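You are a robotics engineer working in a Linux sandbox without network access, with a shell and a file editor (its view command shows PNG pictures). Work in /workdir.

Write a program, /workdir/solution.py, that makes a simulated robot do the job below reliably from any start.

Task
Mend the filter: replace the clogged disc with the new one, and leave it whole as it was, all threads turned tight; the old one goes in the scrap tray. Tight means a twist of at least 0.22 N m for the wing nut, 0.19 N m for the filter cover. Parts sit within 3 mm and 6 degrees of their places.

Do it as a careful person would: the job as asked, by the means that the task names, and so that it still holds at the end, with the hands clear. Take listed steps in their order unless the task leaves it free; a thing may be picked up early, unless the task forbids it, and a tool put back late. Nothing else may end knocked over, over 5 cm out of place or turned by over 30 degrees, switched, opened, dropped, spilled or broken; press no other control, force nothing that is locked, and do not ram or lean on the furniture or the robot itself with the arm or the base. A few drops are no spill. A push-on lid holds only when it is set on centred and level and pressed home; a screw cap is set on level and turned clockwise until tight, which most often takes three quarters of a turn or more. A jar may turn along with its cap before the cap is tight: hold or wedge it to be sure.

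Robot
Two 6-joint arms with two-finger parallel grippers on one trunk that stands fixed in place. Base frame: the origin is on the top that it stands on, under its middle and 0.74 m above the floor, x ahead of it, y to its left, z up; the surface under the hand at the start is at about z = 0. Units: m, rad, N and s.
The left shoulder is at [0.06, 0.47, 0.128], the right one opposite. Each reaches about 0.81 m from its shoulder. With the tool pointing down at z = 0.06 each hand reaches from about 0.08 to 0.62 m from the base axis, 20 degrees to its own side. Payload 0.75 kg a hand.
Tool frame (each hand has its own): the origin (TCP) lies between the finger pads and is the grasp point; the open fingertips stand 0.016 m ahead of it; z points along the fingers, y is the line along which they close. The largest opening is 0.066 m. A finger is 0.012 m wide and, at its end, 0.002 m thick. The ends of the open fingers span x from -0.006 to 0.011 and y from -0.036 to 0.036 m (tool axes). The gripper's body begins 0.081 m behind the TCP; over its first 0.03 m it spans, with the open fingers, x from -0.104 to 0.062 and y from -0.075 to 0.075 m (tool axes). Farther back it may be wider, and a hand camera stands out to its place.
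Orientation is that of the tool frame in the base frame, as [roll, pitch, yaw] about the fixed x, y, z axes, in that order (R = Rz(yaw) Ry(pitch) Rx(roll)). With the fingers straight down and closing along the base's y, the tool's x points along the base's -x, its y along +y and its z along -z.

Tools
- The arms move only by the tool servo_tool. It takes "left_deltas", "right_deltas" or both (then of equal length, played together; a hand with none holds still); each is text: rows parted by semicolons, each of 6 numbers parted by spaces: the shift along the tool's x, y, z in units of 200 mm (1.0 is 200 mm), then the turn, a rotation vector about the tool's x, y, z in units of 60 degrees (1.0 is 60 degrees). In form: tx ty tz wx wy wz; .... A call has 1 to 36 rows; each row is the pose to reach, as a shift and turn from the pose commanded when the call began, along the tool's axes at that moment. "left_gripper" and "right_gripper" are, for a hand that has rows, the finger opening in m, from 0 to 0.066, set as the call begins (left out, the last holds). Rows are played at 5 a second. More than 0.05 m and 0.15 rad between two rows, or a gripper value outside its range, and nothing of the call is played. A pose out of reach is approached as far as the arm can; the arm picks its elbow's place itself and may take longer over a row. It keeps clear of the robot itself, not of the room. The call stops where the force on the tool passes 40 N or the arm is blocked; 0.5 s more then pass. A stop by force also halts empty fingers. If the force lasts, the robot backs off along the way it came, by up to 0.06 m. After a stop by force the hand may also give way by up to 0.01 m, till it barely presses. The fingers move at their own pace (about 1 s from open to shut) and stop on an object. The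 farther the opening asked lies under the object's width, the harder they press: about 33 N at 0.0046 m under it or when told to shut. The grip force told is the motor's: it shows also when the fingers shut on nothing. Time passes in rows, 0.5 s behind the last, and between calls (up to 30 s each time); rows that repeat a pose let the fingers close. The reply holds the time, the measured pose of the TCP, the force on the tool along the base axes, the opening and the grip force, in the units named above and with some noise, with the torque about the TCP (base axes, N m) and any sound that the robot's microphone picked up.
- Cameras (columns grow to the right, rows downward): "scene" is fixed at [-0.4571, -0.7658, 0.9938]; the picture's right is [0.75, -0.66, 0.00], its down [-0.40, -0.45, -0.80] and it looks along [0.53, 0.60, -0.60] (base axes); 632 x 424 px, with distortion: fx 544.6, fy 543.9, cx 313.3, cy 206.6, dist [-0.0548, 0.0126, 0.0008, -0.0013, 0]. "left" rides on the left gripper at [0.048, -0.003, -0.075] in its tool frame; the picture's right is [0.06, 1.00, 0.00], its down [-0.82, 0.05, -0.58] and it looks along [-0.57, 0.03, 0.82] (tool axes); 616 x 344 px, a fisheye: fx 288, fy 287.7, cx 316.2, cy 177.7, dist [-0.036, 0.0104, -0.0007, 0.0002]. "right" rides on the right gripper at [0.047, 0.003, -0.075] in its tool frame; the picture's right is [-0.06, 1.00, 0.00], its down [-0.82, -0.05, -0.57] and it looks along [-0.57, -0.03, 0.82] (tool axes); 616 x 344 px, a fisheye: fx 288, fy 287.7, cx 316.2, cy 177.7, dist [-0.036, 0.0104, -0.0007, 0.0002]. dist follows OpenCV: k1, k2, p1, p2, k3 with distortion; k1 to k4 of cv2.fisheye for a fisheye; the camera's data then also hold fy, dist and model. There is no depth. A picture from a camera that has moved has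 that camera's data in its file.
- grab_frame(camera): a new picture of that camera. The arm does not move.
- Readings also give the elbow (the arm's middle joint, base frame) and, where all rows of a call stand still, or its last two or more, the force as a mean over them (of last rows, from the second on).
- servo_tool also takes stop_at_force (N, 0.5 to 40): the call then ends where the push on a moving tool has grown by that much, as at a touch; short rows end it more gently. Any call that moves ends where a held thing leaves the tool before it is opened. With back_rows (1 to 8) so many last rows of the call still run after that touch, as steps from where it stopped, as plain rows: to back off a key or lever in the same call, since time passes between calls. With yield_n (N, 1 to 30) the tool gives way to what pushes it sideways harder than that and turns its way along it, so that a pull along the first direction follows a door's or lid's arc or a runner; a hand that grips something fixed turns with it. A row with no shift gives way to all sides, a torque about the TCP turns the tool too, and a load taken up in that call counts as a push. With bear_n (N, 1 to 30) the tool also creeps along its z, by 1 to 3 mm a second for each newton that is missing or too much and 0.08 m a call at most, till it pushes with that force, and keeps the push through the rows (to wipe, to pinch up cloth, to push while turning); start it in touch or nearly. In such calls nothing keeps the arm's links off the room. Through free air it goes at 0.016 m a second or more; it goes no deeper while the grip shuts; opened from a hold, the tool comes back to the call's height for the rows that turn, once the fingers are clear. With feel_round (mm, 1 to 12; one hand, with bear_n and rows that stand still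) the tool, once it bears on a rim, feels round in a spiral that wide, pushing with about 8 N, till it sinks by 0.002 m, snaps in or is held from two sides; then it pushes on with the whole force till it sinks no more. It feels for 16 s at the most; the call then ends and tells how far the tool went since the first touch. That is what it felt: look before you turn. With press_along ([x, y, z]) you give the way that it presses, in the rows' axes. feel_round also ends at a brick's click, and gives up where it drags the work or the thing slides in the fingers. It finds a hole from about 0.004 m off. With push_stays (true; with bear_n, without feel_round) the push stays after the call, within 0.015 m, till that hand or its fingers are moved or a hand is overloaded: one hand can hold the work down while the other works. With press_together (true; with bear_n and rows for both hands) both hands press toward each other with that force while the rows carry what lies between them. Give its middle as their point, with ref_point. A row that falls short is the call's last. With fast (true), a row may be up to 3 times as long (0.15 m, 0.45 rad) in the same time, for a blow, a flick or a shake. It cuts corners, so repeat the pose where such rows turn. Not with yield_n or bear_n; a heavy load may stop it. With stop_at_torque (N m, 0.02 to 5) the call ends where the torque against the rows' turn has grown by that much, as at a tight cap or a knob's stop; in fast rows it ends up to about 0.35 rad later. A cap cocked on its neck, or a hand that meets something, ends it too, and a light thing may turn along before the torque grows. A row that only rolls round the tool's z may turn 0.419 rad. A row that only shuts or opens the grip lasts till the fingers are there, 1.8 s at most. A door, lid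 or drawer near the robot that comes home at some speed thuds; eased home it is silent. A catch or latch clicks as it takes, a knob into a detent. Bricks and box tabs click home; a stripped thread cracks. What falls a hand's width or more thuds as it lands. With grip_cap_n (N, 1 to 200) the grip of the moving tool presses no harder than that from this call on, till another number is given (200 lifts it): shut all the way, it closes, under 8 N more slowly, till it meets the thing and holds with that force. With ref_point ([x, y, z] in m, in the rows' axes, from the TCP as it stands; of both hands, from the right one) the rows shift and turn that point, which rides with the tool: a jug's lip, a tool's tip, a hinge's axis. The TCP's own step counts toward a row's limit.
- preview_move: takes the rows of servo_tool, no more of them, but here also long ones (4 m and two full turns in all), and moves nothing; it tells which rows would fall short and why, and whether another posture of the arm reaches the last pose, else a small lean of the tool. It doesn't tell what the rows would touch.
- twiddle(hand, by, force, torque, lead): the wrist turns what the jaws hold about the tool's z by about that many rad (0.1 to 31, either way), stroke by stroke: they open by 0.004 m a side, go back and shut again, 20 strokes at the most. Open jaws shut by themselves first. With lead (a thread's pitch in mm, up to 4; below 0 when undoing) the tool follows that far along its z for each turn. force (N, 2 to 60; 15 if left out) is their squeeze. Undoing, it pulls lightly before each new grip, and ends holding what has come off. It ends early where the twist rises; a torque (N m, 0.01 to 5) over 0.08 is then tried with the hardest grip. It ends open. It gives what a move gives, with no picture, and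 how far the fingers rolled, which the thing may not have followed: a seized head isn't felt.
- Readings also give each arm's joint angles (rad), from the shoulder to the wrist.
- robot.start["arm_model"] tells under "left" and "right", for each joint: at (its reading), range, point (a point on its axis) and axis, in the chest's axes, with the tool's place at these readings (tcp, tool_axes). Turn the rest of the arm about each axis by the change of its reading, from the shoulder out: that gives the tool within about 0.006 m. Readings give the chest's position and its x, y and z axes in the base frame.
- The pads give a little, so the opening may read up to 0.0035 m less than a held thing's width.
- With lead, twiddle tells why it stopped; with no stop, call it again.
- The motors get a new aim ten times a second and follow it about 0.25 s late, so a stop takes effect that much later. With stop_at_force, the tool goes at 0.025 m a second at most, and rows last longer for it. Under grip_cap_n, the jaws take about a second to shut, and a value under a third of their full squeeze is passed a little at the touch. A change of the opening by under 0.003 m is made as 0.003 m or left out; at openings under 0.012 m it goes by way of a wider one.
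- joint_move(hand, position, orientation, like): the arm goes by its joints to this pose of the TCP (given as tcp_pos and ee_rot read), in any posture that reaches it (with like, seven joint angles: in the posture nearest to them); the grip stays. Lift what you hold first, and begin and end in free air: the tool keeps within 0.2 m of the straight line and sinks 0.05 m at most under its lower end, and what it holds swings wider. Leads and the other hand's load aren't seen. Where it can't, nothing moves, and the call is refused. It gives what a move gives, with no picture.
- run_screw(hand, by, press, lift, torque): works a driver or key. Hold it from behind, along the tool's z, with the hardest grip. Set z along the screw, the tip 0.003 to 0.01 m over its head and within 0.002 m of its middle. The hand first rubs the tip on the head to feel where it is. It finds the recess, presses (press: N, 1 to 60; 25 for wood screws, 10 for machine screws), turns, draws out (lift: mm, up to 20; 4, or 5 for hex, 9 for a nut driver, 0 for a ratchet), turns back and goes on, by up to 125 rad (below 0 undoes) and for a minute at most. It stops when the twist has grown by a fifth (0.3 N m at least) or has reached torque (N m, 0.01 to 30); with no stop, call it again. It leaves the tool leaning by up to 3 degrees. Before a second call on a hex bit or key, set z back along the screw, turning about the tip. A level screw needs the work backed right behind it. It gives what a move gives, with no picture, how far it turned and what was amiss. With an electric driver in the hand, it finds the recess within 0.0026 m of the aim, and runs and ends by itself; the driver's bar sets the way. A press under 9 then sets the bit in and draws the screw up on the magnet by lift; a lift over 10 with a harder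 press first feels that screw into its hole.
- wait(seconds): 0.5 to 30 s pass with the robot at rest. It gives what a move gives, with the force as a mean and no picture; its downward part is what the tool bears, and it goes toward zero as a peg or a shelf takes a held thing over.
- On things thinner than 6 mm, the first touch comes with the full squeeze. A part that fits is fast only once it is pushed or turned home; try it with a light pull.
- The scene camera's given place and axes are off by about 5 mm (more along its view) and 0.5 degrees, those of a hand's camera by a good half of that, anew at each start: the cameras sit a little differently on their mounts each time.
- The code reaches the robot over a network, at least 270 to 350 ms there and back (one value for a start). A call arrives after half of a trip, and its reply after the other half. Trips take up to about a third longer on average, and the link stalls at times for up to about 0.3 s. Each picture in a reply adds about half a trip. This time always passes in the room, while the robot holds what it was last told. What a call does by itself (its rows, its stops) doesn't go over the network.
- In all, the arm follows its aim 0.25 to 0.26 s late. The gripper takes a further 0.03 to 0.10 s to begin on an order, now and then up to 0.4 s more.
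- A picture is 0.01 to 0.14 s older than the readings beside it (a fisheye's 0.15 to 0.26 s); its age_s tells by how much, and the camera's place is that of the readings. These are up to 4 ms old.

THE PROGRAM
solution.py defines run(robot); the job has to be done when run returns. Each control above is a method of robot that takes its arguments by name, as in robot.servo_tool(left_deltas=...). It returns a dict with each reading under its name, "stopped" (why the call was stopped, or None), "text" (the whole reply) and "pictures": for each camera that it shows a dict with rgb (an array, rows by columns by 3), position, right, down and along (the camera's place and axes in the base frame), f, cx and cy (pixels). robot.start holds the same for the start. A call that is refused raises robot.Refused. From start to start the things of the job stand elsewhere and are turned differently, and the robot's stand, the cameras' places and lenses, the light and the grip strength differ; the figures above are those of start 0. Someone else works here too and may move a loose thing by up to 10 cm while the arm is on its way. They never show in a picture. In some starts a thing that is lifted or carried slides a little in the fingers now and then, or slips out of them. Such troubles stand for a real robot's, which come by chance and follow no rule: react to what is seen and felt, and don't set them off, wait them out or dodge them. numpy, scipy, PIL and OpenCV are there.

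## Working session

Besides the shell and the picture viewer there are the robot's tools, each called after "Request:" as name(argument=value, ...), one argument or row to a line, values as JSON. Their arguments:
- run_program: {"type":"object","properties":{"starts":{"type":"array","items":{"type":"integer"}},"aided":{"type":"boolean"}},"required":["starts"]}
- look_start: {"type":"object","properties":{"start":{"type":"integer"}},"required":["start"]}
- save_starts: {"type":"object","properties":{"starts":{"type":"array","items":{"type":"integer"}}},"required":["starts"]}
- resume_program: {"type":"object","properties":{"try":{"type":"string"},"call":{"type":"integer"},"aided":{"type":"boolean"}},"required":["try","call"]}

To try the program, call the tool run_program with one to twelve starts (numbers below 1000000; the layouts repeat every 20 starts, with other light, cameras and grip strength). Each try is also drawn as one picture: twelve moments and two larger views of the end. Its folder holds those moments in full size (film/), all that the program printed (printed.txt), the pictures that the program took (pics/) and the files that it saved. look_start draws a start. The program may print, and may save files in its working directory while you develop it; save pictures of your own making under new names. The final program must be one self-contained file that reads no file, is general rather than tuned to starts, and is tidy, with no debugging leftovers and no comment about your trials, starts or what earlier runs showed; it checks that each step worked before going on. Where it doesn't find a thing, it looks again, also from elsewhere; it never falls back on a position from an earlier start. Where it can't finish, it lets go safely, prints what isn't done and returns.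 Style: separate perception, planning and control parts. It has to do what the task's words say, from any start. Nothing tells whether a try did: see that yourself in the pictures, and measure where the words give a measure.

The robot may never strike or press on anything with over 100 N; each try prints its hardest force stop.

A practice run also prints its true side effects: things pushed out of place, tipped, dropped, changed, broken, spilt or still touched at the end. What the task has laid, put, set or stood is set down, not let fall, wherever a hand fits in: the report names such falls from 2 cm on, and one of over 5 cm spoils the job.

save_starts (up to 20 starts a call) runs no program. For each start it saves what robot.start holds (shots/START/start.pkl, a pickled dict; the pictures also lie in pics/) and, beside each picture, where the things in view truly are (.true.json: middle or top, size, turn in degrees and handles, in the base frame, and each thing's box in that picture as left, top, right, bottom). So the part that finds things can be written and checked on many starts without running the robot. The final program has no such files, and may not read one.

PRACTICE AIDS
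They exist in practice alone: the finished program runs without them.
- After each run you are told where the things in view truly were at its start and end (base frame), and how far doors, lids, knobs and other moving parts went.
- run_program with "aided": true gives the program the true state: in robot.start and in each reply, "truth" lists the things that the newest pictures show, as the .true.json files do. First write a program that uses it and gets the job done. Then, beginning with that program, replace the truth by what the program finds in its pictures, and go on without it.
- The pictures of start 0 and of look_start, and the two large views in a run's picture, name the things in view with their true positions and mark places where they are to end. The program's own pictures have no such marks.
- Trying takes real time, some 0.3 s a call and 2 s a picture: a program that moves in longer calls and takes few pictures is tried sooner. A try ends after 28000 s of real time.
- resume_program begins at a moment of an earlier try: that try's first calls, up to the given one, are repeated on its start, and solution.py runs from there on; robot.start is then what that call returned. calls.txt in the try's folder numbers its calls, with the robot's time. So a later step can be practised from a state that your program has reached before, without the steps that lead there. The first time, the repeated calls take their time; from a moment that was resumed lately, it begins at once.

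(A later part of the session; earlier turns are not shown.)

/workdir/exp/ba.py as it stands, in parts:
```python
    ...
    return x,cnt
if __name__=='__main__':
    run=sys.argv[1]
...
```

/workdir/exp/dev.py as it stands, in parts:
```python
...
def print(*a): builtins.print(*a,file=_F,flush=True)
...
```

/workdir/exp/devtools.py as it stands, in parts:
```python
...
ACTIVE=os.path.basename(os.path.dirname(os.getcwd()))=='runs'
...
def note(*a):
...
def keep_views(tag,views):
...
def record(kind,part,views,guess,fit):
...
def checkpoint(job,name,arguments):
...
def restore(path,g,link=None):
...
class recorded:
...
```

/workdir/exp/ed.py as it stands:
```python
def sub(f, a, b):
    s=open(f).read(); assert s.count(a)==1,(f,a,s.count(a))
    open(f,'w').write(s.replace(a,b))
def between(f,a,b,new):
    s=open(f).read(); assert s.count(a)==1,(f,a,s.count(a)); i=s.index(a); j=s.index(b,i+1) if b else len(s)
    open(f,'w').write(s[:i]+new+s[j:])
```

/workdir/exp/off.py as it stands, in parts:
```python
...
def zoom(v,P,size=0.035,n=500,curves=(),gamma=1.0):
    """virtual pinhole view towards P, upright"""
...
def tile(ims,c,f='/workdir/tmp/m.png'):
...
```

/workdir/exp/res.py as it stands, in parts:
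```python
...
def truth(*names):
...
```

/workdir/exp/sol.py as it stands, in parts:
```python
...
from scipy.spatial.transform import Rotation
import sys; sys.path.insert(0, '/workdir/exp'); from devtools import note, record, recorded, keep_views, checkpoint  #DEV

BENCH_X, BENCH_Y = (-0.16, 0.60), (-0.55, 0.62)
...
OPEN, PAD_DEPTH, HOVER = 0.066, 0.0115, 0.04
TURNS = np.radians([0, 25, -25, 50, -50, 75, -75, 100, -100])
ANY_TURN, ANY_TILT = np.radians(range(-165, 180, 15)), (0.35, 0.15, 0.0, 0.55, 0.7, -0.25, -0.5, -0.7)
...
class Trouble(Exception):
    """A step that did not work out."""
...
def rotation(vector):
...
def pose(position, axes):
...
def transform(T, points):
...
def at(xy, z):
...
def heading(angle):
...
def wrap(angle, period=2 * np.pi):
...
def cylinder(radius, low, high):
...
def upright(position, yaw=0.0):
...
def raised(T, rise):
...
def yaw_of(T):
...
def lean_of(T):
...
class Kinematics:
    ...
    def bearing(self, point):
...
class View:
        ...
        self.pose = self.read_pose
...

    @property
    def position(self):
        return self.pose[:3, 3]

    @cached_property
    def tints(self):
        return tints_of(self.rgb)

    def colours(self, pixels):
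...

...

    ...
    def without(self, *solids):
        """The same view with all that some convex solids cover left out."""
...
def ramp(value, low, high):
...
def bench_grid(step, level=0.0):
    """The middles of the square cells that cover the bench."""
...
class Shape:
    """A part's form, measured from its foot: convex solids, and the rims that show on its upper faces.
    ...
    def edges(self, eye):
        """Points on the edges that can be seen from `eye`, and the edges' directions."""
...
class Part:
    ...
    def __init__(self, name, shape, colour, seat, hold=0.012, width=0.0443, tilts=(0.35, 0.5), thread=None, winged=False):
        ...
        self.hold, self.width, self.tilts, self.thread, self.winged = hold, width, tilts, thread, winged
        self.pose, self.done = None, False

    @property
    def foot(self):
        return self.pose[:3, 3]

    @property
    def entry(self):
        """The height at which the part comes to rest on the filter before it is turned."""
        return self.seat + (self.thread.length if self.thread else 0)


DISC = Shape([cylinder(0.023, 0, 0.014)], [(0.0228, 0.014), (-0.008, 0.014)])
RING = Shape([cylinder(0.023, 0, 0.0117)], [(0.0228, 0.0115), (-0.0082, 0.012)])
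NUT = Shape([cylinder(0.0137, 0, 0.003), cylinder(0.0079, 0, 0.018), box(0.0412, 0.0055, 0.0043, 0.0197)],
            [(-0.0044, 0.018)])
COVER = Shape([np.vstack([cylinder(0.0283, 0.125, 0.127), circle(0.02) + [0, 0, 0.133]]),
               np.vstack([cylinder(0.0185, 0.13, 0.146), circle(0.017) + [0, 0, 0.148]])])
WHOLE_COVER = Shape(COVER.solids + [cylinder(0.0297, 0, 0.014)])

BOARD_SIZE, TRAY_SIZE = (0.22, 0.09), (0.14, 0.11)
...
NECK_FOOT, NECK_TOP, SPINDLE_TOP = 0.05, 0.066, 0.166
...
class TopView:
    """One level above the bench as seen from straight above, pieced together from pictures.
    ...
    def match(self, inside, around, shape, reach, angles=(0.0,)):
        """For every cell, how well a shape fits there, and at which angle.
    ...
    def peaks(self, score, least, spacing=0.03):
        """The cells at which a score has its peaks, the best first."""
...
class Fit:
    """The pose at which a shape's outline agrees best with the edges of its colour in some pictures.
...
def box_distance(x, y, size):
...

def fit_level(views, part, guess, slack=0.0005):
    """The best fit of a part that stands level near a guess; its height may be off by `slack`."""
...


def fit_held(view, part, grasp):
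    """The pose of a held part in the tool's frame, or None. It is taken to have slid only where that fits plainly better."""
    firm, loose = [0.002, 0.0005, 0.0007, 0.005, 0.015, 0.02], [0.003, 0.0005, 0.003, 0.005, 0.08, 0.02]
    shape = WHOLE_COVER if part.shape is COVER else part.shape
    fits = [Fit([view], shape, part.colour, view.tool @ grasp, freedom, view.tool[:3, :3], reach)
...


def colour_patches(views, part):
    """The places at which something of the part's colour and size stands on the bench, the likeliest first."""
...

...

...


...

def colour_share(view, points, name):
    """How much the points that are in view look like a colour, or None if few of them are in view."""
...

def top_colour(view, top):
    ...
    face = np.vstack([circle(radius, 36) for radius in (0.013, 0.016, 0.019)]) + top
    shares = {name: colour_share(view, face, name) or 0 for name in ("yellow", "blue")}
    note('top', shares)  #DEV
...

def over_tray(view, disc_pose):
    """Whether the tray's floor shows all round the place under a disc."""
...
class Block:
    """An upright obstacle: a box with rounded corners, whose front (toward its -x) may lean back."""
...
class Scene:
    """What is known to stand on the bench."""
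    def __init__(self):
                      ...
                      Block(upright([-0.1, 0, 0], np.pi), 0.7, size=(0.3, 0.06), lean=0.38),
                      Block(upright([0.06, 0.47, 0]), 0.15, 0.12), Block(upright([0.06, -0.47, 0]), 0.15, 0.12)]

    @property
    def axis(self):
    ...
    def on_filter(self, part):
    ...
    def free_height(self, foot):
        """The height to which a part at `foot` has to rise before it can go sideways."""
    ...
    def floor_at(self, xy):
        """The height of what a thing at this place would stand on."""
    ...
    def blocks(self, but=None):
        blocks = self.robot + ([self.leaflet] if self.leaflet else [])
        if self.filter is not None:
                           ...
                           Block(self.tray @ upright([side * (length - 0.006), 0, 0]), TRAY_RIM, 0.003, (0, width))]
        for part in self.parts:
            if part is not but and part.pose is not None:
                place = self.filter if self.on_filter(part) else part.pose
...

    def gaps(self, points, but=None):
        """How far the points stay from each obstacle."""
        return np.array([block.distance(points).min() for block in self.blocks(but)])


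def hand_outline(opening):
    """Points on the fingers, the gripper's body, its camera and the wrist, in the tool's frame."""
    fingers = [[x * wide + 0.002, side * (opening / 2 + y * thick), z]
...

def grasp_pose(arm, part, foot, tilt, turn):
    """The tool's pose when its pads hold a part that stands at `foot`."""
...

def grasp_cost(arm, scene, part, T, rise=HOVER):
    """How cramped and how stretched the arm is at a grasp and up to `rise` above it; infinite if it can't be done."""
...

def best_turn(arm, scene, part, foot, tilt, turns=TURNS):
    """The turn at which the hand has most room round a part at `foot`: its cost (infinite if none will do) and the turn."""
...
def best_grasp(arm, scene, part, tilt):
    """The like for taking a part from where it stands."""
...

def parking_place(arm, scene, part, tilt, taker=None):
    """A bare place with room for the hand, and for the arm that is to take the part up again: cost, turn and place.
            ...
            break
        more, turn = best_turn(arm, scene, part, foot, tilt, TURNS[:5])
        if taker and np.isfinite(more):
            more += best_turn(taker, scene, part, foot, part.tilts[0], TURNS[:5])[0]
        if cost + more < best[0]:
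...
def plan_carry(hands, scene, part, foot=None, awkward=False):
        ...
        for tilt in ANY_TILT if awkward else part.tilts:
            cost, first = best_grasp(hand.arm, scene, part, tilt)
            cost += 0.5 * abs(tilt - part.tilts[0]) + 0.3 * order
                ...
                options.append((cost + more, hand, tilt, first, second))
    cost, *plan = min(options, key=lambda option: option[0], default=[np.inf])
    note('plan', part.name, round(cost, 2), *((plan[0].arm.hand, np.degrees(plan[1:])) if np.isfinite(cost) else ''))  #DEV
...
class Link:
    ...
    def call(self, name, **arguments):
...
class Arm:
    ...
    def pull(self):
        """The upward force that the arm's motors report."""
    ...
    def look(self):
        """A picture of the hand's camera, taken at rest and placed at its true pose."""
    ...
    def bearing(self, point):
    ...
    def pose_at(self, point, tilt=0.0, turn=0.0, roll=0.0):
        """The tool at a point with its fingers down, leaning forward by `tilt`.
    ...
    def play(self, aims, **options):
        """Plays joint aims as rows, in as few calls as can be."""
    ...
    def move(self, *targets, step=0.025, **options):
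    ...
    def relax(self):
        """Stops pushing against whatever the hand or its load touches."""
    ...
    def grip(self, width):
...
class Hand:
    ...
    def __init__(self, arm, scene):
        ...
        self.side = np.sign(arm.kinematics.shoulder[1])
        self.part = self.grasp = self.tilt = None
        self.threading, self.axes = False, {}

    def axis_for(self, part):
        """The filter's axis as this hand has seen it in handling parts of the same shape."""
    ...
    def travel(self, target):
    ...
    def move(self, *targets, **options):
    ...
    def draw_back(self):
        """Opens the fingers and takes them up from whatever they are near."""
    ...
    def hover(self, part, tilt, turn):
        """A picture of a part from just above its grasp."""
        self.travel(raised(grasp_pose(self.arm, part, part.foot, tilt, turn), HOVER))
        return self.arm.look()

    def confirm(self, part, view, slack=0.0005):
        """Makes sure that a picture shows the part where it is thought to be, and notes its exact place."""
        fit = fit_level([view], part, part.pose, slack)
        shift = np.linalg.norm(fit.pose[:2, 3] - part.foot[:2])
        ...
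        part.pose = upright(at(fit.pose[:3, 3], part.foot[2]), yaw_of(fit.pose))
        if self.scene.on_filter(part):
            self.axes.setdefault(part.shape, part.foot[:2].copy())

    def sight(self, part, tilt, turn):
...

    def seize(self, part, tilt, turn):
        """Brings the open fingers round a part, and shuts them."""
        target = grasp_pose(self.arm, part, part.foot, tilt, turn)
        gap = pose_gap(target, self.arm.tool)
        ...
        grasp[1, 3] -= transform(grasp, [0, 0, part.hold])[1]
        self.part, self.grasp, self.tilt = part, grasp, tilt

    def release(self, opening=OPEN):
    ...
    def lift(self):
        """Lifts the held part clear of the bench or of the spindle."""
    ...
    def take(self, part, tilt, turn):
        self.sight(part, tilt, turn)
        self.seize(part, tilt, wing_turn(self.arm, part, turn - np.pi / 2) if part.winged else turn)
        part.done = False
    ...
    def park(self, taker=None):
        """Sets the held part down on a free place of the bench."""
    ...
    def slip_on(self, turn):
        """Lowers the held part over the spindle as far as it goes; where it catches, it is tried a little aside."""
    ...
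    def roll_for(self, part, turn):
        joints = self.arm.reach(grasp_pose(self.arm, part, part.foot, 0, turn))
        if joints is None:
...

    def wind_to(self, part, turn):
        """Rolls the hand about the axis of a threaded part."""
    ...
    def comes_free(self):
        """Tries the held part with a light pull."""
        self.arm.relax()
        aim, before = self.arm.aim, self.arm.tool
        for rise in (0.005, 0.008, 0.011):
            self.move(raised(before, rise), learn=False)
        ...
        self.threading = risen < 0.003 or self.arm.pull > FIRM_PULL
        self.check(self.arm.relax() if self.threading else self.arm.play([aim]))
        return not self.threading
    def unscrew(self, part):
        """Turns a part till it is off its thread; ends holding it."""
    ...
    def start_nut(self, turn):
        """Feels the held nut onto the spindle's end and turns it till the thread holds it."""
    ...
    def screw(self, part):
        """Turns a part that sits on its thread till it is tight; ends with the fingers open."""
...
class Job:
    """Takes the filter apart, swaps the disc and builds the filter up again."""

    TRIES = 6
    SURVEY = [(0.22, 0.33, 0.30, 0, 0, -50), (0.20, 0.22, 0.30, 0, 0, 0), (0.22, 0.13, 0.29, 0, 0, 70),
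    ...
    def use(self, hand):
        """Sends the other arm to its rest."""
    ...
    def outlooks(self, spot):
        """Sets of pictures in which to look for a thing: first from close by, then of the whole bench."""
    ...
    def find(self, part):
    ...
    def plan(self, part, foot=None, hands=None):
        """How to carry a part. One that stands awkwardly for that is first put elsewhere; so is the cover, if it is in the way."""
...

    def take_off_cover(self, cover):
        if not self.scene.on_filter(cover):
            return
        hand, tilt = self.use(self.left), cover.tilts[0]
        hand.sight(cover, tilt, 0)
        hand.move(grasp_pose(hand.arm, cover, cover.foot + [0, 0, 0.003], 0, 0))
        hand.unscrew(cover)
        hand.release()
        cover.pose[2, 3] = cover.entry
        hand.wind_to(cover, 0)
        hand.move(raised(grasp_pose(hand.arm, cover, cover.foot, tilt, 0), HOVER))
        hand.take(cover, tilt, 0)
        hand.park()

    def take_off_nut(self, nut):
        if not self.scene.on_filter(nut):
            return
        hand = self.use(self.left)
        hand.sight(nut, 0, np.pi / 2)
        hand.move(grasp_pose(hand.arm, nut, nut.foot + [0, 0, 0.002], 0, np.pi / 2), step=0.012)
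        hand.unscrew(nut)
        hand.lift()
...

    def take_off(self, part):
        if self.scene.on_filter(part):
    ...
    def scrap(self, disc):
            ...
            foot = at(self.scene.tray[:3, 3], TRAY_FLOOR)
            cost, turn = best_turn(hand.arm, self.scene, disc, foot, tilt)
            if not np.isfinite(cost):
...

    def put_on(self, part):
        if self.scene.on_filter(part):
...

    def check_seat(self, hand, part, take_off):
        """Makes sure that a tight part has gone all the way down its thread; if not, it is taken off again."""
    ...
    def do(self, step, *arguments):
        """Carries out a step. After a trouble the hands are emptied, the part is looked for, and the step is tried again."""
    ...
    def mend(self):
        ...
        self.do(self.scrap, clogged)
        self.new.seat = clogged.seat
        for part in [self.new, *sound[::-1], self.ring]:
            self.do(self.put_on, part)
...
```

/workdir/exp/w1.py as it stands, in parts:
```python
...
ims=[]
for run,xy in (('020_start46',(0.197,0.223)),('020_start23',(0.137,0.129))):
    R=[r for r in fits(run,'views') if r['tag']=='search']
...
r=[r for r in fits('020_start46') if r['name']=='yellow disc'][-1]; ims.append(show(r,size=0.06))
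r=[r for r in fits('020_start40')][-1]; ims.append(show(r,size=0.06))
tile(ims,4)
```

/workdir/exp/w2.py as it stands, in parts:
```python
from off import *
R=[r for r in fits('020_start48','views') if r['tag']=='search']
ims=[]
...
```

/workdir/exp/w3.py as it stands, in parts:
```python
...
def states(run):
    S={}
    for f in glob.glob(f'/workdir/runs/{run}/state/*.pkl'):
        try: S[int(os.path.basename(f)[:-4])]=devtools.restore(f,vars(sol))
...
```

```bash
cd /workdir/exp; ./edit <<'EOF'
from ed import *
# things
sub('p2z_things.py','''        self.pose, self.done = None, False

    @property
    def foot(self):
        return self.pose[:3, 3]
''','''        self.pose, self.done, self.missed = None, False, []

    @property
    def foot(self):
        return self.pose[:3, 3]

    @property
    def hold_point(self):
        return transform(self.pose, [0, 0, self.hold])

    @property
    def lying(self):
        return lean_of(self.pose) > 1
''')
sub('p2z_things.py','''        return self.seat + (self.thread.length if self.thread else 0)
''','''        return self.seat + (self.thread.length if self.thread else 0)

    @property
    def perched(self):
        """Whether the part has caught on something above that height."""
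        return self.foot[2] > self.entry + 0.003
''')
sub('p2z_things.py','''WHOLE_COVER = Shape(COVER.solids + [cylinder(0.0297, 0, 0.014)])
''','''HELD_COVER = Shape(COVER.solids + [cylinder(0.0297, 0, 0.014)])
LYING_COVER = Shape(HELD_COVER.solids + [cylinder(0.0278, 0.013, 0.126)])
''')
# perception
sub('p4_scene.py','shape = WHOLE_COVER if','shape = HELD_COVER if')
between('p4_scene.py','def fit_level(','def fit_held(','''def fit_resting(views, part, guess, slack=0.0005):
    """The best fit of a part that stands or lies near a guess; its height may be off by `slack`."""
    lying = lean_of(guess) > 1
    freedom = [0.007, 0.007, slack, 0, 0, 0.3 * part.winged + 0.1 * lying]
    yaws = np.radians(range(0, 180, 30)) if part.winged else [0]
    if not part.thread and guess[2, 3] > NECK_FOOT:
        spindle = cylinder(0.0085, part.shape.height + 0.002, SPINDLE_TOP - guess[2, 3]) + guess[:3, 3]
        views = [view.without(spindle) for view in views]
    shape, colour = (LYING_COVER, "plain") if lying else (part.shape, part.colour)
    fits = [Fit(views, shape, colour, guess @ upright([0, 0, 0], yaw), freedom, reach=reach)
            for yaw in yaws for reach in (0.004, 0.008)]
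    best = max(fits, key=lambda fit: fit.quality)
    note('fit', part.name, guess[:3, 3] * 1000, (best.pose[:3, 3] - guess[:3, 3]) * 1000, round(np.degrees(yaw_of(best.pose))), round(best.quality, 2), 'lying' * int(lying))  #DEV
    record('fit', part, views, guess, best)  #DEV
    return best


''')
between('p4_scene.py','def colour_patches(','def colour_share(','''def standing_guesses(views, scene, part):
    """Poses at which something of the part's colour and size stands on the bench, the likeliest first."""
    size = 0.006 if part.winged else 0.02

    def outline(x, y):
        return np.hypot(x, y) < size, np.abs(np.hypot(x, y) - part.shape.radius - 0.01) < 0.004

    top = TopView(views, part.shape.height - 0.004 - 0.014 * (part.shape is COVER), part.colour, "wood")
    places = [top.grid[cell] for cell in top.peaks(top.match(part.colour, "wood", outline, 0.05)[0], 0.15, 0.02)]
    return [upright(at(xy, scene.floor_at(xy))) for xy in places if scene.vacant(xy, but=part)][:5]


def lying_guesses(views, scene, part):
    """The like for a tall part that has fallen over."""
    length, radius = part.shape.height, part.shape.radius

    def outline(x, y):
        distance = box_distance(x, y, (2 * radius, length))
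        return distance < -0.008, (distance > 0.01) & (distance < 0.02)

    top = TopView(views, radius, "plain", "wood")
    score, angle = top.match("plain", "wood", outline, 0.11, np.radians(range(0, 180, 6)))
    cells = [cell for cell in top.peaks(score, 0.3) if scene.vacant(top.grid[cell], but=part)]
    on_side = pose([0, -length / 2, 0], rotation([-np.pi / 2, 0, 0]))
    return [upright(top.grid[cell], angle[cell] + turn) @ on_side for cell in cells[:2] for turn in (0, np.pi)]


def fits_on_filter(views, scene, part):
    """The fits of a part that sits somewhere between its seat and a little above its entry."""
    for height in {part.seat, part.entry, part.entry + 0.007}:
        fit = fit_resting(views, part, raised(scene.filter, height), 0.003)
        foot = at(scene.axis, np.clip(fit.pose[2, 3], part.seat, part.entry + 0.008))
        if np.linalg.norm(fit.pose[:3, 3] - foot) < 0.007:
            fit.pose[2, 3] = foot[2]
            yield fit


def search(views, scene, part):
    """The pose at which a part rests, or None. It is sooner believed near its last place than where it was missed before."""
    def merit(fit):
        far = 0 if part.pose is None else ramp(np.linalg.norm(fit.pose[:2, 3] - part.foot[:2]), 0.12, 0.3)
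        return fit.quality - 0.2 * far - 0.1 * sum(np.linalg.norm(fit.pose[:3, 3] - foot) < 0.008 for foot in part.missed)

    guesses = standing_guesses(views, scene, part) + (lying_guesses(views, scene, part) if part.shape is COVER else [])
    fits = [fit_resting(views, part, guess) for guess in guesses]
    if part.pose is not None:
        fits += fits_on_filter(views, scene, part)
    return max((fit for fit in fits if fit.quality > 0.65), key=merit, default=None)


''')
sub('p4_scene.py','''    return max((fit for fit in fits if fit.quality > 0.65), key=merit, default=None)
''','''    best = max((fit for fit in fits if fit.quality > 0.65), key=merit, default=None)
    return None if best is None else best.pose
''')
between('p4_scene.py','    shares = {name: colour_share','def over_tray','''    shares = {name: colour_share(view, face, name) or 0 for name in ("yellow", "blue", "dull")}
    note('top', shares)  #DEV
    return max(shares, key=shares.get)


''')
# planning
sub('p5_plan.py','''                      Block(upright([0.06, 0.47, 0]), 0.15, 0.12), Block(upright([0.06, -0.47, 0]), 0.15, 0.12)]
''','''                      Block(upright([0.06, 0.47, 0]), 0.15, 0.12), Block(upright([0.06, -0.47, 0]), 0.15, 0.12)]
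        self.unmapped = [Block(upright([0, y + np.sign(y) * 0.25, 0]), 0.1, size=(2, 0.4)) for y in BENCH_Y]
''')
sub('p5_plan.py',"        blocks = self.robot + ([self.leaflet] if self.leaflet else [])","        blocks = self.robot + self.unmapped + ([self.leaflet] if self.leaflet else [])")
between('p5_plan.py','        for part in self.parts:\n            if part is not but','    def gaps(','''        parts = [self.block_of(part) for part in self.parts if part is not but and part.pose is not None]
        return blocks + parts + self.shunned

    def block_of(self, part):
        height, radius = part.shape.height, part.shape.radius + 0.001
        if part.lying:
            return Block(part.pose @ upright([0, 0, height / 2]), 2 * radius, size=(2 * radius, height))
        return Block(self.filter if self.on_filter(part) else part.pose, part.foot[2] + height, radius)

''')
sub('p5_plan.py','''        return np.array([block.distance(points).min() for block in self.blocks(but)])
''','''        return np.array([block.distance(points).min() for block in self.blocks(but)])

    def vacant(self, xy, but):
        return self.gaps(at(xy, self.floor_at(xy) + 0.008), but).min() > 0.005
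''')
between('p5_plan.py','def grasp_pose(','def grasp_cost(','''def grasp_pose(arm, part, tilt, turn, foot=None):
    """The tool's pose when its pads hold a part where it is, or else upright at `foot`."""
    T = arm.pose_at(part.hold_point if foot is None else foot + [0, 0, part.hold], tilt, turn)
    return pose(T[:3, 3] - PAD_DEPTH * T[:3, 2], T[:3, :3])


def square_turn(arm, part):
    """A turn at which the fingers close along the part's own x axis: on the tips of wings, or across a lying part."""
    return wrap(yaw_of(part.pose) + np.pi / 2 - arm.bearing(part.hold_point))


def wing_turn(arm, part, least):
    """The like within half a turn above `least`."""
    return least + (square_turn(arm, part) - least) % np.pi


''')
between('p5_plan.py','def best_turn(','def parking_place(','''def best_turn(arm, scene, part, tilt, foot=None, turns=TURNS):
    """The turn at which the hand has most room round a part: its cost (infinite if none will do) and the turn."""
    place = part.foot if foot is None else foot
    rise = max(HOVER, scene.free_height(place) - place[2])
    costs = [grasp_cost(arm, scene, part, grasp_pose(arm, part, tilt, turn, foot), rise) + 0.05 * abs(turn) for turn in turns]
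    return min(costs), turns[np.argmin(costs)]


def grasp_turns(arm, part):
    """The turns at which a part can be taken."""
    if part.lying:
        return [square_turn(arm, part)]
    return wing_turn(arm, part, -np.pi) + np.array([0, np.pi]) if part.winged else ANY_TURN


''')
sub('p5_plan.py',"best_turn(arm, scene, part, foot, tilt, TURNS[:5])","best_turn(arm, scene, part, tilt, foot, TURNS[:5])")
sub('p5_plan.py',"best_turn(taker, scene, part, foot, part.tilts[0], TURNS[:5])","best_turn(taker, scene, part, part.tilts[0], foot, TURNS[:5])")
between('p5_plan.py','            cost, first = best_grasp(','    cost, *plan =','''            cost, first = best_turn(hand.arm, scene, part, tilt, turns=grasp_turns(hand.arm, part))
            tilt_upright = tilt + lean_of(part.pose)
            cost += 0.5 * abs(tilt_upright - part.tilts[0]) + 0.3 * order
            if tilt_upright < 1.6 and cost < min([option[0] for option in options], default=np.inf):
                more, second, *_ = (parking_place(hand.arm, scene, part, tilt_upright) if foot is None
                                    else best_turn(hand.arm, scene, part, tilt_upright, foot))
                options.append((cost + more, hand, tilt, first, second))
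''')
# hand
sub('p7_hand.py','self.part = self.grasp = self.tilt = None','self.part = self.grasp = None')
sub('p7_hand.py','''    def axis_for(self, part):''','''    @property
    def tilt(self):
        """How far the hand leans forward when the part in it is upright."""
        return np.arctan2(-self.grasp[0, 2], -self.grasp[2, 2])

    def axis_for(self, part):''')
sub('p7_hand.py','raised(grasp_pose(self.arm, part, part.foot, tilt, turn), HOVER)','raised(grasp_pose(self.arm, part, tilt, turn), HOVER)')
between('p7_hand.py','        fit = fit_level([view]','        if self.scene.on_filter(part):\n            self.axes','''        fit = fit_resting([view], part, part.pose)
        shift = np.linalg.norm(fit.pose[:2, 3] - part.foot[:2])
        if fit.quality < 0.6 or (self.scene.on_filter(part) and shift > 0.005):
            part.missed.append(part.foot)
            raise Trouble(f"the {part.name} is not where it should be")
        part.pose = pose(at(fit.pose[:3, 3], part.foot[2]), fit.pose[:3, :3])
''')
sub('p7_hand.py','def confirm(self, part, view, slack=0.0005):','def confirm(self, part, view):')
sub('p7_hand.py','''        if self.scene.on_filter(part):
            self.axes''','''        if self.scene.on_filter(part) and not part.perched:
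            self.axes''')
sub('p7_hand.py','target = grasp_pose(self.arm, part, part.foot, tilt, turn)','target = grasp_pose(self.arm, part, tilt, turn)')
sub('p7_hand.py','self.part, self.grasp, self.tilt = part, grasp, tilt','self.part, self.grasp = part, grasp')
sub('p7_hand.py','turn - np.pi / 2) if part.winged else turn)','turn - np.pi / 2) if part.winged or part.lying else turn)')
sub('p7_hand.py','grasp_pose(self.arm, part, part.foot, 0, turn)','grasp_pose(self.arm, part, 0, turn)')
sub('p7_hand.py','''        """Tries the held part with a light pull."""
        self.arm.relax()
        aim, before = self.arm.aim, self.arm.tool
''','''        """Tries the held part with a light pull, and puts it back."""
        home = self.arm.tool
        self.arm.relax()
        before = self.arm.tool
''')
sub('p7_hand.py','else self.arm.play([aim]))','else self.arm.move(home, learn=False))')
sub('p7_hand.py','''    def seize(self, part, tilt, turn):''','''    def poise(self, part, turn):
        """Brings the open fingers round a threaded part, pointing straight down."""
        self.sight(part, part.tilts[0], turn)
        self.move(raised(grasp_pose(self.arm, part, 0, turn), 0.002), step=0.012 if part.winged else 0.025)

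    def seize(self, part, tilt, turn):''')
sub('p7_hand.py','''    def wind_to(self, part, turn):''','''    def unhand(self, part):
        """Takes the open fingers up from a threaded part, to where the camera sees it."""
        self.release()
        self.wind_to(part, 0)
        self.move(raised(grasp_pose(self.arm, part, part.tilts[0], 0), HOVER))

    def wind_to(self, part, turn):''')
# job
between('p8_job.py','    def take_off_cover(','    def take_off(self, part)','''    def take_off_cover(self, cover):
        if not self.scene.on_filter(cover):
            return
        hand = self.use(self.left)
        if not cover.perched:
            hand.poise(cover, 0)
            hand.unscrew(cover)
            cover.pose[2, 3] = cover.entry
            hand.unhand(cover)
        hand.take(cover, cover.tilts[0], 0)
        hand.park()

    def take_off_nut(self, nut):
        if self.scene.on_filter(nut):
            hand = self.use(self.left)
            hand.poise(nut, np.pi / 2)
            hand.unscrew(nut)
            hand.lift()
            hand.park()

''')
sub('p8_job.py','best_turn(hand.arm, self.scene, disc, foot, tilt)','best_turn(hand.arm, self.scene, disc, tilt, foot)')
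between('p8_job.py','    def put_on(self, part)','    def check_seat(','''    def fetch(self, part, hands=None):
        """Takes up a part that is to go on the filter; returns the hand, and its turn for that."""
        hand, tilt, first, second = self.plan(part, at(self.scene.axis, part.entry), hands)
        hand.take(part, tilt, first)
        return hand, second

    def put_on(self, part):
        if self.scene.on_filter(part) and not part.perched:
            self.use(self.left).sight(part, part.tilts[0], 0)
        else:
            hand, turn = self.fetch(part)
            hand.slip_on(turn)
        part.done = True

    def put_on_nut(self, nut):
        hand = self.use(self.left)
        if self.scene.on_filter(nut) and not nut.perched:
            hand.poise(nut, np.pi / 2)
        else:
            self.fetch(nut, [hand])
            hand.start_nut(np.pi / 2)
        hand.screw(nut)
        hand.draw_back()
        self.check_seat(hand, nut, self.take_off_nut)

    def put_on_cover(self, cover):
        hand = self.use(self.left)
        if not self.scene.on_filter(cover) or cover.perched:
            self.fetch(cover, [hand])
            hand.slip_on(0)
        hand.poise(cover, 0)
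        hand.screw(cover)
        hand.unhand(cover)
        self.check_seat(hand, cover, self.take_off_cover)

''')
sub('p8_job.py','TRIES = 6','TRIES = 8')
sub('p8_job.py','''        self.new.seat = clogged.seat
''','''        gather(self)  #DEV
        self.new.seat = clogged.seat
''')
sub('p0_head.py','keep_views, checkpoint','keep_views, checkpoint, gather')
EOF
cat >> devtools.py <<'EOF'
GATHER=[True]
def gather(job):
    if not (ACTIVE and GATHER[0]): return
    rng=np.random.default_rng(N[0]); checkpoint(job,'gather',())
    for p in (job.nut,job.ring,job.discs[1]):
        a=rng.uniform(0,7); spot=p.foot+rng.uniform(0.05,0.1)*np.array([np.cos(a),np.sin(a),0])
        keep_views(('parked',spot),next(job.outlooks(spot)))
EOF
grep -n "grasp_pose\|best_turn\|fit_level\|best_grasp\|WHOLE" sol.py; sed -i 's/fit_level/fit_resting/' w5.py; cat > w7.py <<'EOF'
from off import *
import devtools,os,sys
def state_before(run,call):
    k=max(c for c in (int(os.path.basename(f)[:-4]) for f in glob.glob(f'/workdir/runs/{run}/state/*.pkl')) if c<=call)
    job,step,args=devtools.restore(f'/workdir/runs/{run}/state/{k}.pkl',vars(sol)); upgrade(job); return job,step,args
def upgrade(job):
    sc=job.scene; sc.unmapped=Scene().unmapped
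    for p in sc.parts: p.__dict__.setdefault('missed',[])
    for h in job.hands: h.__dict__.pop('tilt',None)
    want=bench_grid(TopView.STEP).shape[:2]
    if sc.free.shape!=want: sc.free=np.pad(sc.free,((want[0]-sc.free.shape[0],0),(0,want[1]-sc.free.shape[1])))
if __name__=='__main__':
  ims=[]
  for run,ks in (('020_start48',(0,1,2)),('020_start40',(0,)),('020_start46',(0,)),('020_start23',(0,2))):
    R=[r for r in fits(run,'views') if r['tag']=='search']
    for k in ks:
        r=R[k]; job,step,args=state_before(run,r['call']); p=args[0]; t=time.time()
        print(run,k,step,p.name,p.foot,len(r['views']))
        T=search(r['views'],job.scene,p); print('   ->',None if T is None else (T[:3,3]*1000,np.degrees(yaw_of(T)),lean_of(T)),round(time.time()-t))
        if T is not None and lean_of(T)>1 and k==1:
            for v in r['views']: ims.append(zoom(v,transform(T,[0,0,0.074]),0.1,450,[transform(T,LYING_COVER.edges(transform(np.linalg.inv(T),v.position))[0])[::2]]))
  tile(ims,3)
EOF
NOTE=1 python3 w7.py
```

```text
993:def grasp_pose(arm, part, tilt, turn, foot=None):
1018:def best_turn(arm, scene, part, tilt, foot=None, turns=TURNS):
1022:    costs = [grasp_cost(arm, scene, part, grasp_pose(arm, part, tilt, turn, foot), rise) + 0.05 * abs(turn) for turn in turns]
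1050:        more, turn = best_turn(arm, scene, part, tilt, foot, TURNS[:5])
1052:            more += best_turn(taker, scene, part, part.tilts[0], foot, TURNS[:5])[0]
1063:            cost, first = best_turn(hand.arm, scene, part, tilt, turns=grasp_turns(hand.arm, part))
1068:                                    else best_turn(hand.arm, scene, part, tilt_upright, foot))
1445:        self.travel(raised(grasp_pose(self.arm, part, tilt, turn), HOVER))
1465:        self.move(raised(grasp_pose(self.arm, part, 0, turn), 0.002), step=0.012 if part.winged else 0.025)
1469:        target = grasp_pose(self.arm, part, tilt, turn)
1594:        joints = self.arm.reach(grasp_pose(self.arm, part, 0, turn))
1603:        self.move(raised(grasp_pose(self.arm, part, part.tilts[0], 0), HOVER))
1849:            cost, turn = best_turn(hand.arm, self.scene, disc, tilt, foot)
020_start48 0 put_on_cover filter cover [0.3  0.44 0.  ] 3
fit filter cover [305. 439.   0.] [-2.44 -3.63 -0.5 ] 0 1.0 
fit filter cover [177. 401.   0.] [-5.96 10.98  0.07] 0 0.25 
fit filter cover [187. 509.   0.] [-5.24 -4.03  0.05] 0 0.25 
fit filter cover [209. 185.   0.] [ 6.6   4.07 -0.04] 0 0.38 
fit filter cover [563. 117.   0.] [12.41  1.46  0.07] 0 0.53 
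fit filter cover [ 250.74 -179.41   28.3 ] [-6.33 -1.71  0.02] 177 0.38 lying
fit filter cover [ 235.26 -326.59   28.3 ] [  0.26 -15.3    0.17] -1 0.76 lying
fit filter cover [ 317.87 -305.38   28.3 ] [ 1.11 -1.07 -0.  ] 15 0.52 lying
fit filter cover [ 272.13 -164.62   28.3 ] [ 0.73 -1.86  0.02] -160 0.41 lying
fit filter cover [198.43   1.38  50.  ] [-4.54  9.61 -4.67] 90 0.19 
fit filter cover [198.43   1.38  66.  ] [0. 0. 0.] 90 0.0 
fit filter cover [198.43   1.38  59.  ] [ 0.  0. -0.] 90 0.0 
   -> (array([302.56, 435.37,  -0.5 ]), np.float64(0.0), np.float64(0.0)) 7
020_start48 1 put_on_cover filter cover [0.3  0.44 0.  ] 3
fit filter cover [185. 509.   0.] [-2.93 -3.81  0.06] 0 0.3 
fit filter cover [177. 401.   0.] [-6.86  8.94  0.08] 0 0.2 
fit filter cover [207. 167.   0.] [ 9.85  8.91 -0.07] 0 0.27 
fit filter cover [565. 117.   0.] [11.81 -3.21  0.12] 0 0.49 
fit filter cover [299. 491.   0.] [ 1.16  5.23 -0.57] 0 0.17 
fit filter cover [336.39 597.38  28.3 ] [-6.11 -6.32 -0.25] 170 0.72 lying
fit filter cover [305.61 452.62  28.3 ] [ 0.53 -1.89  0.7 ] -9 0.87 lying
fit filter cover [ 250.74 -175.41   28.3 ] [-2.12 -1.22  0.01] 174 0.45 lying
fit filter cover [ 235.26 -322.59   28.3 ] [  1.67 -15.94   0.18] 0 0.73 lying
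fit filter cover [198.43   1.38  50.  ] [ 0.  0. -0.] 90 0.0 
fit filter cover [198.43   1.38  66.  ] [0. 0. 0.] 90 0.0 
fit filter cover [198.43   1.38  59.  ] [ 0.  0. -0.] 90 0.0 
   -> (array([306.14, 450.73,  29.  ]), np.float64(-9.491370659133677), np.float64(1.5707963267948966)) 7
020_start48 2 put_on_cover filter cover [0.3  0.44 0.  ] 22
fit filter cover [283. 485.   0.] [-0.97 -0.29 -0.06] 0 0.31 
fit filter cover [273. 419.   0.] [-1.4  -5.29  0.01] 0 0.19 
fit filter cover [63. -1.  0.] [-0.23  1.34 -0.38] 0 0.35 
fit filter cover [ 269. -501.    0.] [-5.6  -5.64  0.02] 0 0.13 
fit filter cover [151. 375.   0.] [-4.57 -6.28 -0.1 ] 0 0.13 
fit filter cover [334.39 599.38  28.3 ] [ -3.48 -11.17  -0.87] 170 0.7 lying
fit filter cover [303.61 454.62  28.3 ] [ 2.47 -2.71  0.66] -10 0.78 lying
fit filter cover [ 301.  -341.    28.3] [-3.5  -2.46 -1.07] -1 0.35 lying
fit filter cover [ 301.  -193.    28.3] [-2.37 -3.83  0.61] -180 0.35 lying
fit filter cover [198.43   1.38  50.  ] [-3.08  0.33 -2.42] 90 0.06 
fit filter cover [198.43   1.38  66.  ] [-3.98  0.05 -2.45] 90 0.06 
fit filter cover [198.43   1.38  59.  ] [-4.09  0.04  1.67] 90 0.06 
   -> (array([306.09, 451.9 ,  28.96]), np.float64(-10.303995968597542), np.float64(1.5707963267948966)) 26
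020_start40 0 take_off_cover filter cover [ 0.28 -0.    0.05] 3
fit filter cover [291. 415.   0.] [ 2.01 15.39  0.18] 0 0.32 
fit filter cover [ 81. -13.   0.] [-0.33 -7.67 -0.02] 0 0.38 
fit filter cover [ 199. -383.    0.] [  3.24 -16.19   0.16] 0 0.62 
fit filter cover [-97. 155.   0.] [-4.08  9.09  0.09] 0 0.36 
fit filter cover [227.  53.   0.] [-3.15  1.    0.16] 0 0.2 
fit filter cover [ 304.39 -275.38   28.3 ] [ -5.55 -10.08   0.09] 14 0.33 lying
fit filter cover [ 273.61 -130.62   28.3 ] [-4.11 -8.98 -0.38] -170 0.23 lying
fit filter cover [207.99 107.48  28.3 ] [-3.28  0.11  0.04] 44 0.18 lying
fit filter cover [ 98.01 206.52  28.3 ] [5.68 2.92 0.02] -135 0.12 lying
fit filter cover [283.38  -2.04  50.  ] [ 0.86 -3.79 16.02] 90 0.99 
fit filter cover [283.38  -2.04  66.  ] [ 0.81 -3.83  0.15] 90 0.99 
fit filter cover [283.38  -2.04  59.  ] [ 0.85 -3.81  7.1 ] 90 0.99 
   -> (array([284.23,  -5.83,  66.02]), np.float64(90.0), np.float64(0.0)) 5
020_start46 0 take_off yellow disc [0.29 0.   0.11] 3
fit yellow disc [195. 225.   0.] [-0.33 -0.25 -0.08] 0 0.82 
fit yellow disc [331. -69.  10.] [-3.07  1.46 -0.02] 0 0.42 
fit yellow disc [290.07   1.03 108.  ] [0. 0. 0.] 90 0.0 
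fit yellow disc [290.07   1.03 115.  ] [0. 0. 0.] 90 0.0 
   -> (array([194.67, 224.75,  -0.08]), np.float64(0.0), np.float64(0.0)) 1
020_start23 0 put_on yellow disc [0.18 0.04 0.  ] 3
fit yellow disc [135. 125.   0.] [1.02 3.38 0.06] 0 0.68 
fit yellow disc [288.72  -1.1   80.  ] [0. 0. 0.] 90 0.0 
fit yellow disc [288.72  -1.1   87.  ] [0. 0. 0.] 90 0.0 
   -> (array([136.02, 128.38,   0.06]), np.float64(0.0), np.float64(0.0)) 1
020_start23 2 put_on yellow disc [0.26 0.24 0.  ] 3
fit yellow disc [133. 131.   0.] [ 2.53 -1.96 -0.02] 0 0.93 
fit yellow disc [288.72  -1.1  108.  ] [0. 0. 0.] 90 0.0 
fit yellow disc [288.72  -1.1  115.  ] [0. 0. 0.] 90 0.0 
   -> (array([135.53, 129.04,  -0.02]), np.float64(0.0), np.float64(0.0)) 1
```

View /workdir/tmp/m.png

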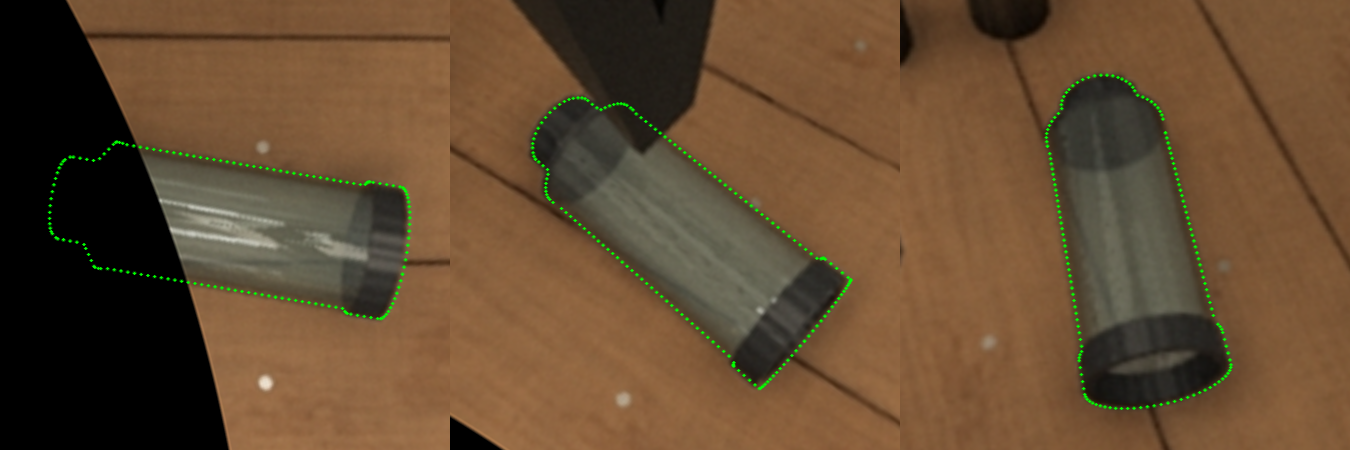

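```bash
cd /workdir/exp; ./edit <<'EOF'
from ed import *
sub('p4_scene.py','''    fits = [fit_resting(views, part, guess) for guess in guesses]
''','''    fits = [fit_resting(views, part, guess) for guess in guesses
            if any(np.linalg.norm(view.position[:2] - guess[:2, 3]) < 0.35 for view in views)]
''')
EOF
cat > /workdir/solution.py <<'EOF'
import sys; sys.path.insert(0,'/workdir/exp')
from res import *
def run(robot):
    robot=devtools.recorded(robot); job=Job(robot)
    job.do(job.get_bearings); job.do(job.take_off_cover,job.cover)
    h=job.left; c=job.cover; seed=int(abs(job.new.foot[0])*1e4)
    for k in range(5):
        a=seed+k*2*np.pi/5*2; d=at(heading(a),0)
        job.use(h); h.arm.grip(0.0)
        p=c.foot+[0,0,0.15]
        try:
            h.travel(h.arm.pose_at(p-0.05*d,0.2)); h.move(h.arm.pose_at(p+0.045*d-[0,0,0.005],0.2),step=0.03,learn=False)
            h.move(raised(h.arm.tool,0.04))
        except Trouble as t: note('push',t)
        h.release(); h.arm.link.call('wait',seconds=5); h.arm.look(); note('PUSHED',round(np.degrees(wrap(a)))); truth('filter cover')
        def stand(c):
            job.plan(c,at(job.scene.axis,c.entry),[job.left]); note('STOOD',c.foot*1000); truth('filter cover')
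        try:
            job.find(c); job.do(stand,c)
        except Trouble as t:
            note('FAILED',t); print('FAILED',k,t); break
    job.do(job.withdraw)
EOF
```

```text
(no output)
```

Request:
run_program(
  starts=[48,23,46,37],
  aided=true,
)

```text
start 48: the program ran to its end; ended at 843 s after 341 calls; force stops 0; side effects: none; picture: runs/021_start48/film.png
truly, at the start (base frame, m): disc middle [0.13, -0.249, 0.007], turned 29.0 degrees; yellow disc middle [0.19, 0.0, 0.087], turned -90.0 degrees; blue disc middle [0.19, 0.0, 0.101], turned -90.0 degrees; yellow disc middle [0.19, 0.0, 0.115], turned -90.0 degrees; blue disc middle [0.19, 0.0, 0.129], turned -90.0 degrees; pressure ring middle [0.19, 0.0, 0.142], turned -90.0 degrees; wing nut middle [0.19, 0.0, 0.158], turned -90.0 degrees; filter cover middle [0.19, 0.0, 0.124], turned -90.0 degrees; clogged disc middle [0.19, 0.0, 0.073], turned -90.0 degrees; scrap tray top [0.26, -0.27, 0.004], turned -90.0 degrees; scrap tray middle [0.26, -0.27, 0.013], turned -90.0 degrees; drilled log middle [0.305, 0.695, 0.036], turned -90.0 degrees; drilled log middle [0.225, 0.695, 0.036], turned -90.0 degrees; thumb nut middle [0.145, 0.65, 0.009], turned -90.0 degrees; thick bamboo tube middle [0.232, 0.777, 0.041], turned -90.0 degrees; thumb nut middle [0.145, 0.71, 0.009], turned -90.0 degrees
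truly, at the end (base frame, m): disc middle [0.13, -0.249, 0.007], turned 29.0 degrees; yellow disc middle [0.19, 0.0, 0.087], turned -90.0 degrees; blue disc middle [0.19, 0.0, 0.101], turned -90.0 degrees; yellow disc middle [0.19, 0.0, 0.115], turned -90.0 degrees; blue disc middle [0.19, 0.0, 0.129], turned -90.0 degrees; pressure ring middle [0.19, 0.0, 0.142], turned -90.0 degrees; wing nut middle [0.19, 0.0, 0.158], turned -90.0 degrees; filter cover middle [0.359, 0.372, 0.03], turned 51.0 degrees; clogged disc middle [0.19, 0.0, 0.073], turned -90.0 degrees; scrap tray top [0.26, -0.27, 0.004], turned -90.0 degrees; scrap tray middle [0.26, -0.27, 0.013], turned -90.0 degrees; leaflet middle [0.429, 0.084, 0.133], turned -103.0 degrees
Trouble: the filter cover slipped out of the fingers.
Trouble: the filter cover is not where it should be.
Trouble: the filter cover is out of reach.
Trouble: the filter cover is out of reach.
Trouble: the filter cover is out of reach.
Trouble: the filter cover is out of reach.
Trouble: the filter cover is out of reach.
Trouble: the filter cover is out of reach.
Trouble: the filter cover is out of reach.
Trouble: the filter cover is out of reach.
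FAILED 3 too many troubles in one step

start 23: the program ran to its end; ended at 484 s after 201 calls; force stops 0; side effects: none; picture: runs/021_start23/film.png
truly, at the start (base frame, m): disc middle [0.216, -0.162, 0.007], turned 117.0 degrees; yellow disc middle [0.29, 0.0, 0.087], turned -90.0 degrees; blue disc middle [0.29, 0.0, 0.101], turned -90.0 degrees; yellow disc middle [0.29, 0.0, 0.115], turned -90.0 degrees; blue disc middle [0.29, 0.0, 0.129], turned -90.0 degrees; pressure ring middle [0.29, 0.0, 0.142], turned -90.0 degrees; wing nut middle [0.29, 0.0, 0.158], turned -90.0 degrees; filter cover middle [0.29, 0.0, 0.124], turned -90.0 degrees; clogged disc middle [0.29, 0.0, 0.073], turned -90.0 degrees; scrap tray top [0.36, -0.27, 0.004], turned -90.0 degrees; scrap tray middle [0.36, -0.27, 0.013], turned -90.0 degrees; thumb nut middle [0.245, 0.65, 0.009], turned -90.0 degrees; drilled log middle [0.325, 0.695, 0.036], turned -90.0 degrees; drilled log middle [0.405, 0.695, 0.036], turned -90.0 degrees; thumb nut middle [0.245, 0.71, 0.009], turned -90.0 degrees; leaflet middle [0.589, -0.104, 0.133], turned -99.0 degrees
truly, at the end (base frame, m): disc middle [0.216, -0.162, 0.007], turned 117.0 degrees; yellow disc middle [0.29, 0.0, 0.087], turned -90.0 degrees; blue disc middle [0.29, 0.0, 0.101], turned -90.0 degrees; yellow disc middle [0.29, 0.0, 0.115], turned -90.0 degrees; blue disc middle [0.29, 0.0, 0.129], turned -90.0 degrees; pressure ring middle [0.29, 0.0, 0.142], turned -90.0 degrees; wing nut middle [0.29, 0.0, 0.158], turned -90.0 degrees; filter cover middle [0.415, 0.612, 0.029], turned 35.0 degrees; clogged disc middle [0.29, 0.0, 0.073], turned -90.0 degrees; scrap tray top [0.36, -0.27, 0.004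], turned -90.0 degrees; scrap tray middle [0.36, -0.27, 0.013], turned -90.0 degrees; thumb nut middle [0.245, 0.65, 0.009], turned -90.0 degrees
FAILED 0 the filter cover is not to be seen

start 46: the program ran to its end; ended at 517 s after 202 calls; force stops 0; side effects: none; picture: runs/021_start46/film.png
truly, at the start (base frame, m): disc middle [0.129, -0.241, 0.007], turned 97.0 degrees; yellow disc middle [0.29, 0.0, 0.087], turned -90.0 degrees; blue disc middle [0.29, 0.0, 0.101], turned -90.0 degrees; yellow disc middle [0.29, 0.0, 0.115], turned -90.0 degrees; blue disc middle [0.29, 0.0, 0.129], turned -90.0 degrees; pressure ring middle [0.29, 0.0, 0.142], turned -90.0 degrees; wing nut middle [0.29, 0.0, 0.158], turned -90.0 degrees; filter cover middle [0.29, 0.0, 0.124], turned -90.0 degrees; clogged disc middle [0.29, 0.0, 0.073], turned -90.0 degrees; scrap tray top [0.36, -0.27, 0.004], turned -90.0 degrees; scrap tray middle [0.36, -0.27, 0.013], turned -90.0 degrees; thumb nut middle [0.245, 0.65, 0.009], turned -90.0 degrees; drilled log middle [0.325, 0.695, 0.036], turned -90.0 degrees; drilled log middle [0.405, 0.695, 0.036], turned -90.0 degrees; thumb nut middle [0.245, 0.71, 0.009], turned -90.0 degrees; leaflet middle [0.568, -0.103, 0.133], turned -97.0 degrees
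truly, at the end (base frame, m): disc middle [0.129, -0.241, 0.007], turned 97.0 degrees; yellow disc middle [0.29, 0.0, 0.087], turned -90.0 degrees; blue disc middle [0.29, 0.0, 0.101], turned -90.0 degrees; yellow disc middle [0.29, 0.0, 0.115], turned -90.0 degrees; blue disc middle [0.29, 0.0, 0.129], turned -90.0 degrees; pressure ring middle [0.29, 0.0, 0.142], turned -90.0 degrees; wing nut middle [0.29, 0.0, 0.158], turned -90.0 degrees; filter cover middle [0.227, 0.389, 0.03], turned 119.0 degrees; clogged disc middle [0.29, 0.0, 0.073], turned -90.0 degrees; scrap tray top [0.36, -0.27, 0.004], turned -90.0 degrees; scrap tray middle [0.36, -0.27, 0.013], turned -90.0 degrees; thumb nut middle [0.245, 0.65, 0.009], turned -90.0 degrees
Trouble: the filter cover is out of reach.
Trouble: the filter cover is out of reach.
Trouble: the filter cover is out of reach.
Trouble: the filter cover is out of reach.
Trouble: the filter cover is out of reach.
Trouble: the filter cover is out of reach.
Trouble: the filter cover is out of reach.
Trouble: the filter cover is out of reach.
FAILED 0 too many troubles in one step

start 37: the program ran to its end; ended at 751 s after 317 calls; force stops 0; side effects: none; picture: runs/021_start37/film.png
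truly, at the start (base frame, m): disc middle [0.119, 0.042, 0.007], turned 122.0 degrees; yellow disc middle [0.24, 0.05, 0.087], turned -90.0 degrees; blue disc middle [0.24, 0.05, 0.101], turned -90.0 degrees; yellow disc middle [0.24, 0.05, 0.115], turned -90.0 degrees; blue disc middle [0.24, 0.05, 0.129], turned -90.0 degrees; pressure ring middle [0.24, 0.05, 0.142], turned -90.0 degrees; wing nut middle [0.24, 0.05, 0.158], turned -90.0 degrees; filter cover middle [0.24, 0.05, 0.124], turned -90.0 degrees; clogged disc middle [0.24, 0.05, 0.073], turned -90.0 degrees; scrap tray top [0.31, -0.22, 0.004], turned -90.0 degrees; scrap tray middle [0.31, -0.22, 0.013], turned -90.0 degrees; leaflet middle [0.541, 0.112, 0.133], turned -99.0 degrees
truly, at the end (base frame, m): disc middle [0.119, 0.042, 0.007], turned 122.0 degrees; yellow disc middle [0.24, 0.05, 0.087], turned -90.0 degrees; blue disc middle [0.24, 0.05, 0.101], turned -90.0 degrees; yellow disc middle [0.24, 0.05, 0.115], turned -90.0 degrees; blue disc middle [0.24, 0.05, 0.129], turned -90.0 degrees; pressure ring middle [0.24, 0.05, 0.142], turned -90.0 degrees; wing nut middle [0.24, 0.05, 0.158], turned -90.0 degrees; filter cover middle [0.316, 0.693, 0.03], turned 79.0 degrees; clogged disc middle [0.24, 0.05, 0.073], turned -90.0 degrees; scrap tray top [0.31, -0.22, 0.004], turned -90.0 degrees; scrap tray middle [0.31, -0.22, 0.013], turned -90.0 degrees; leaflet middle [0.541, 0.112, 0.133], turned -99.0 degrees
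Trouble: the filter cover is not where it should be.
FAILED 3 the filter cover is not to be seen
```

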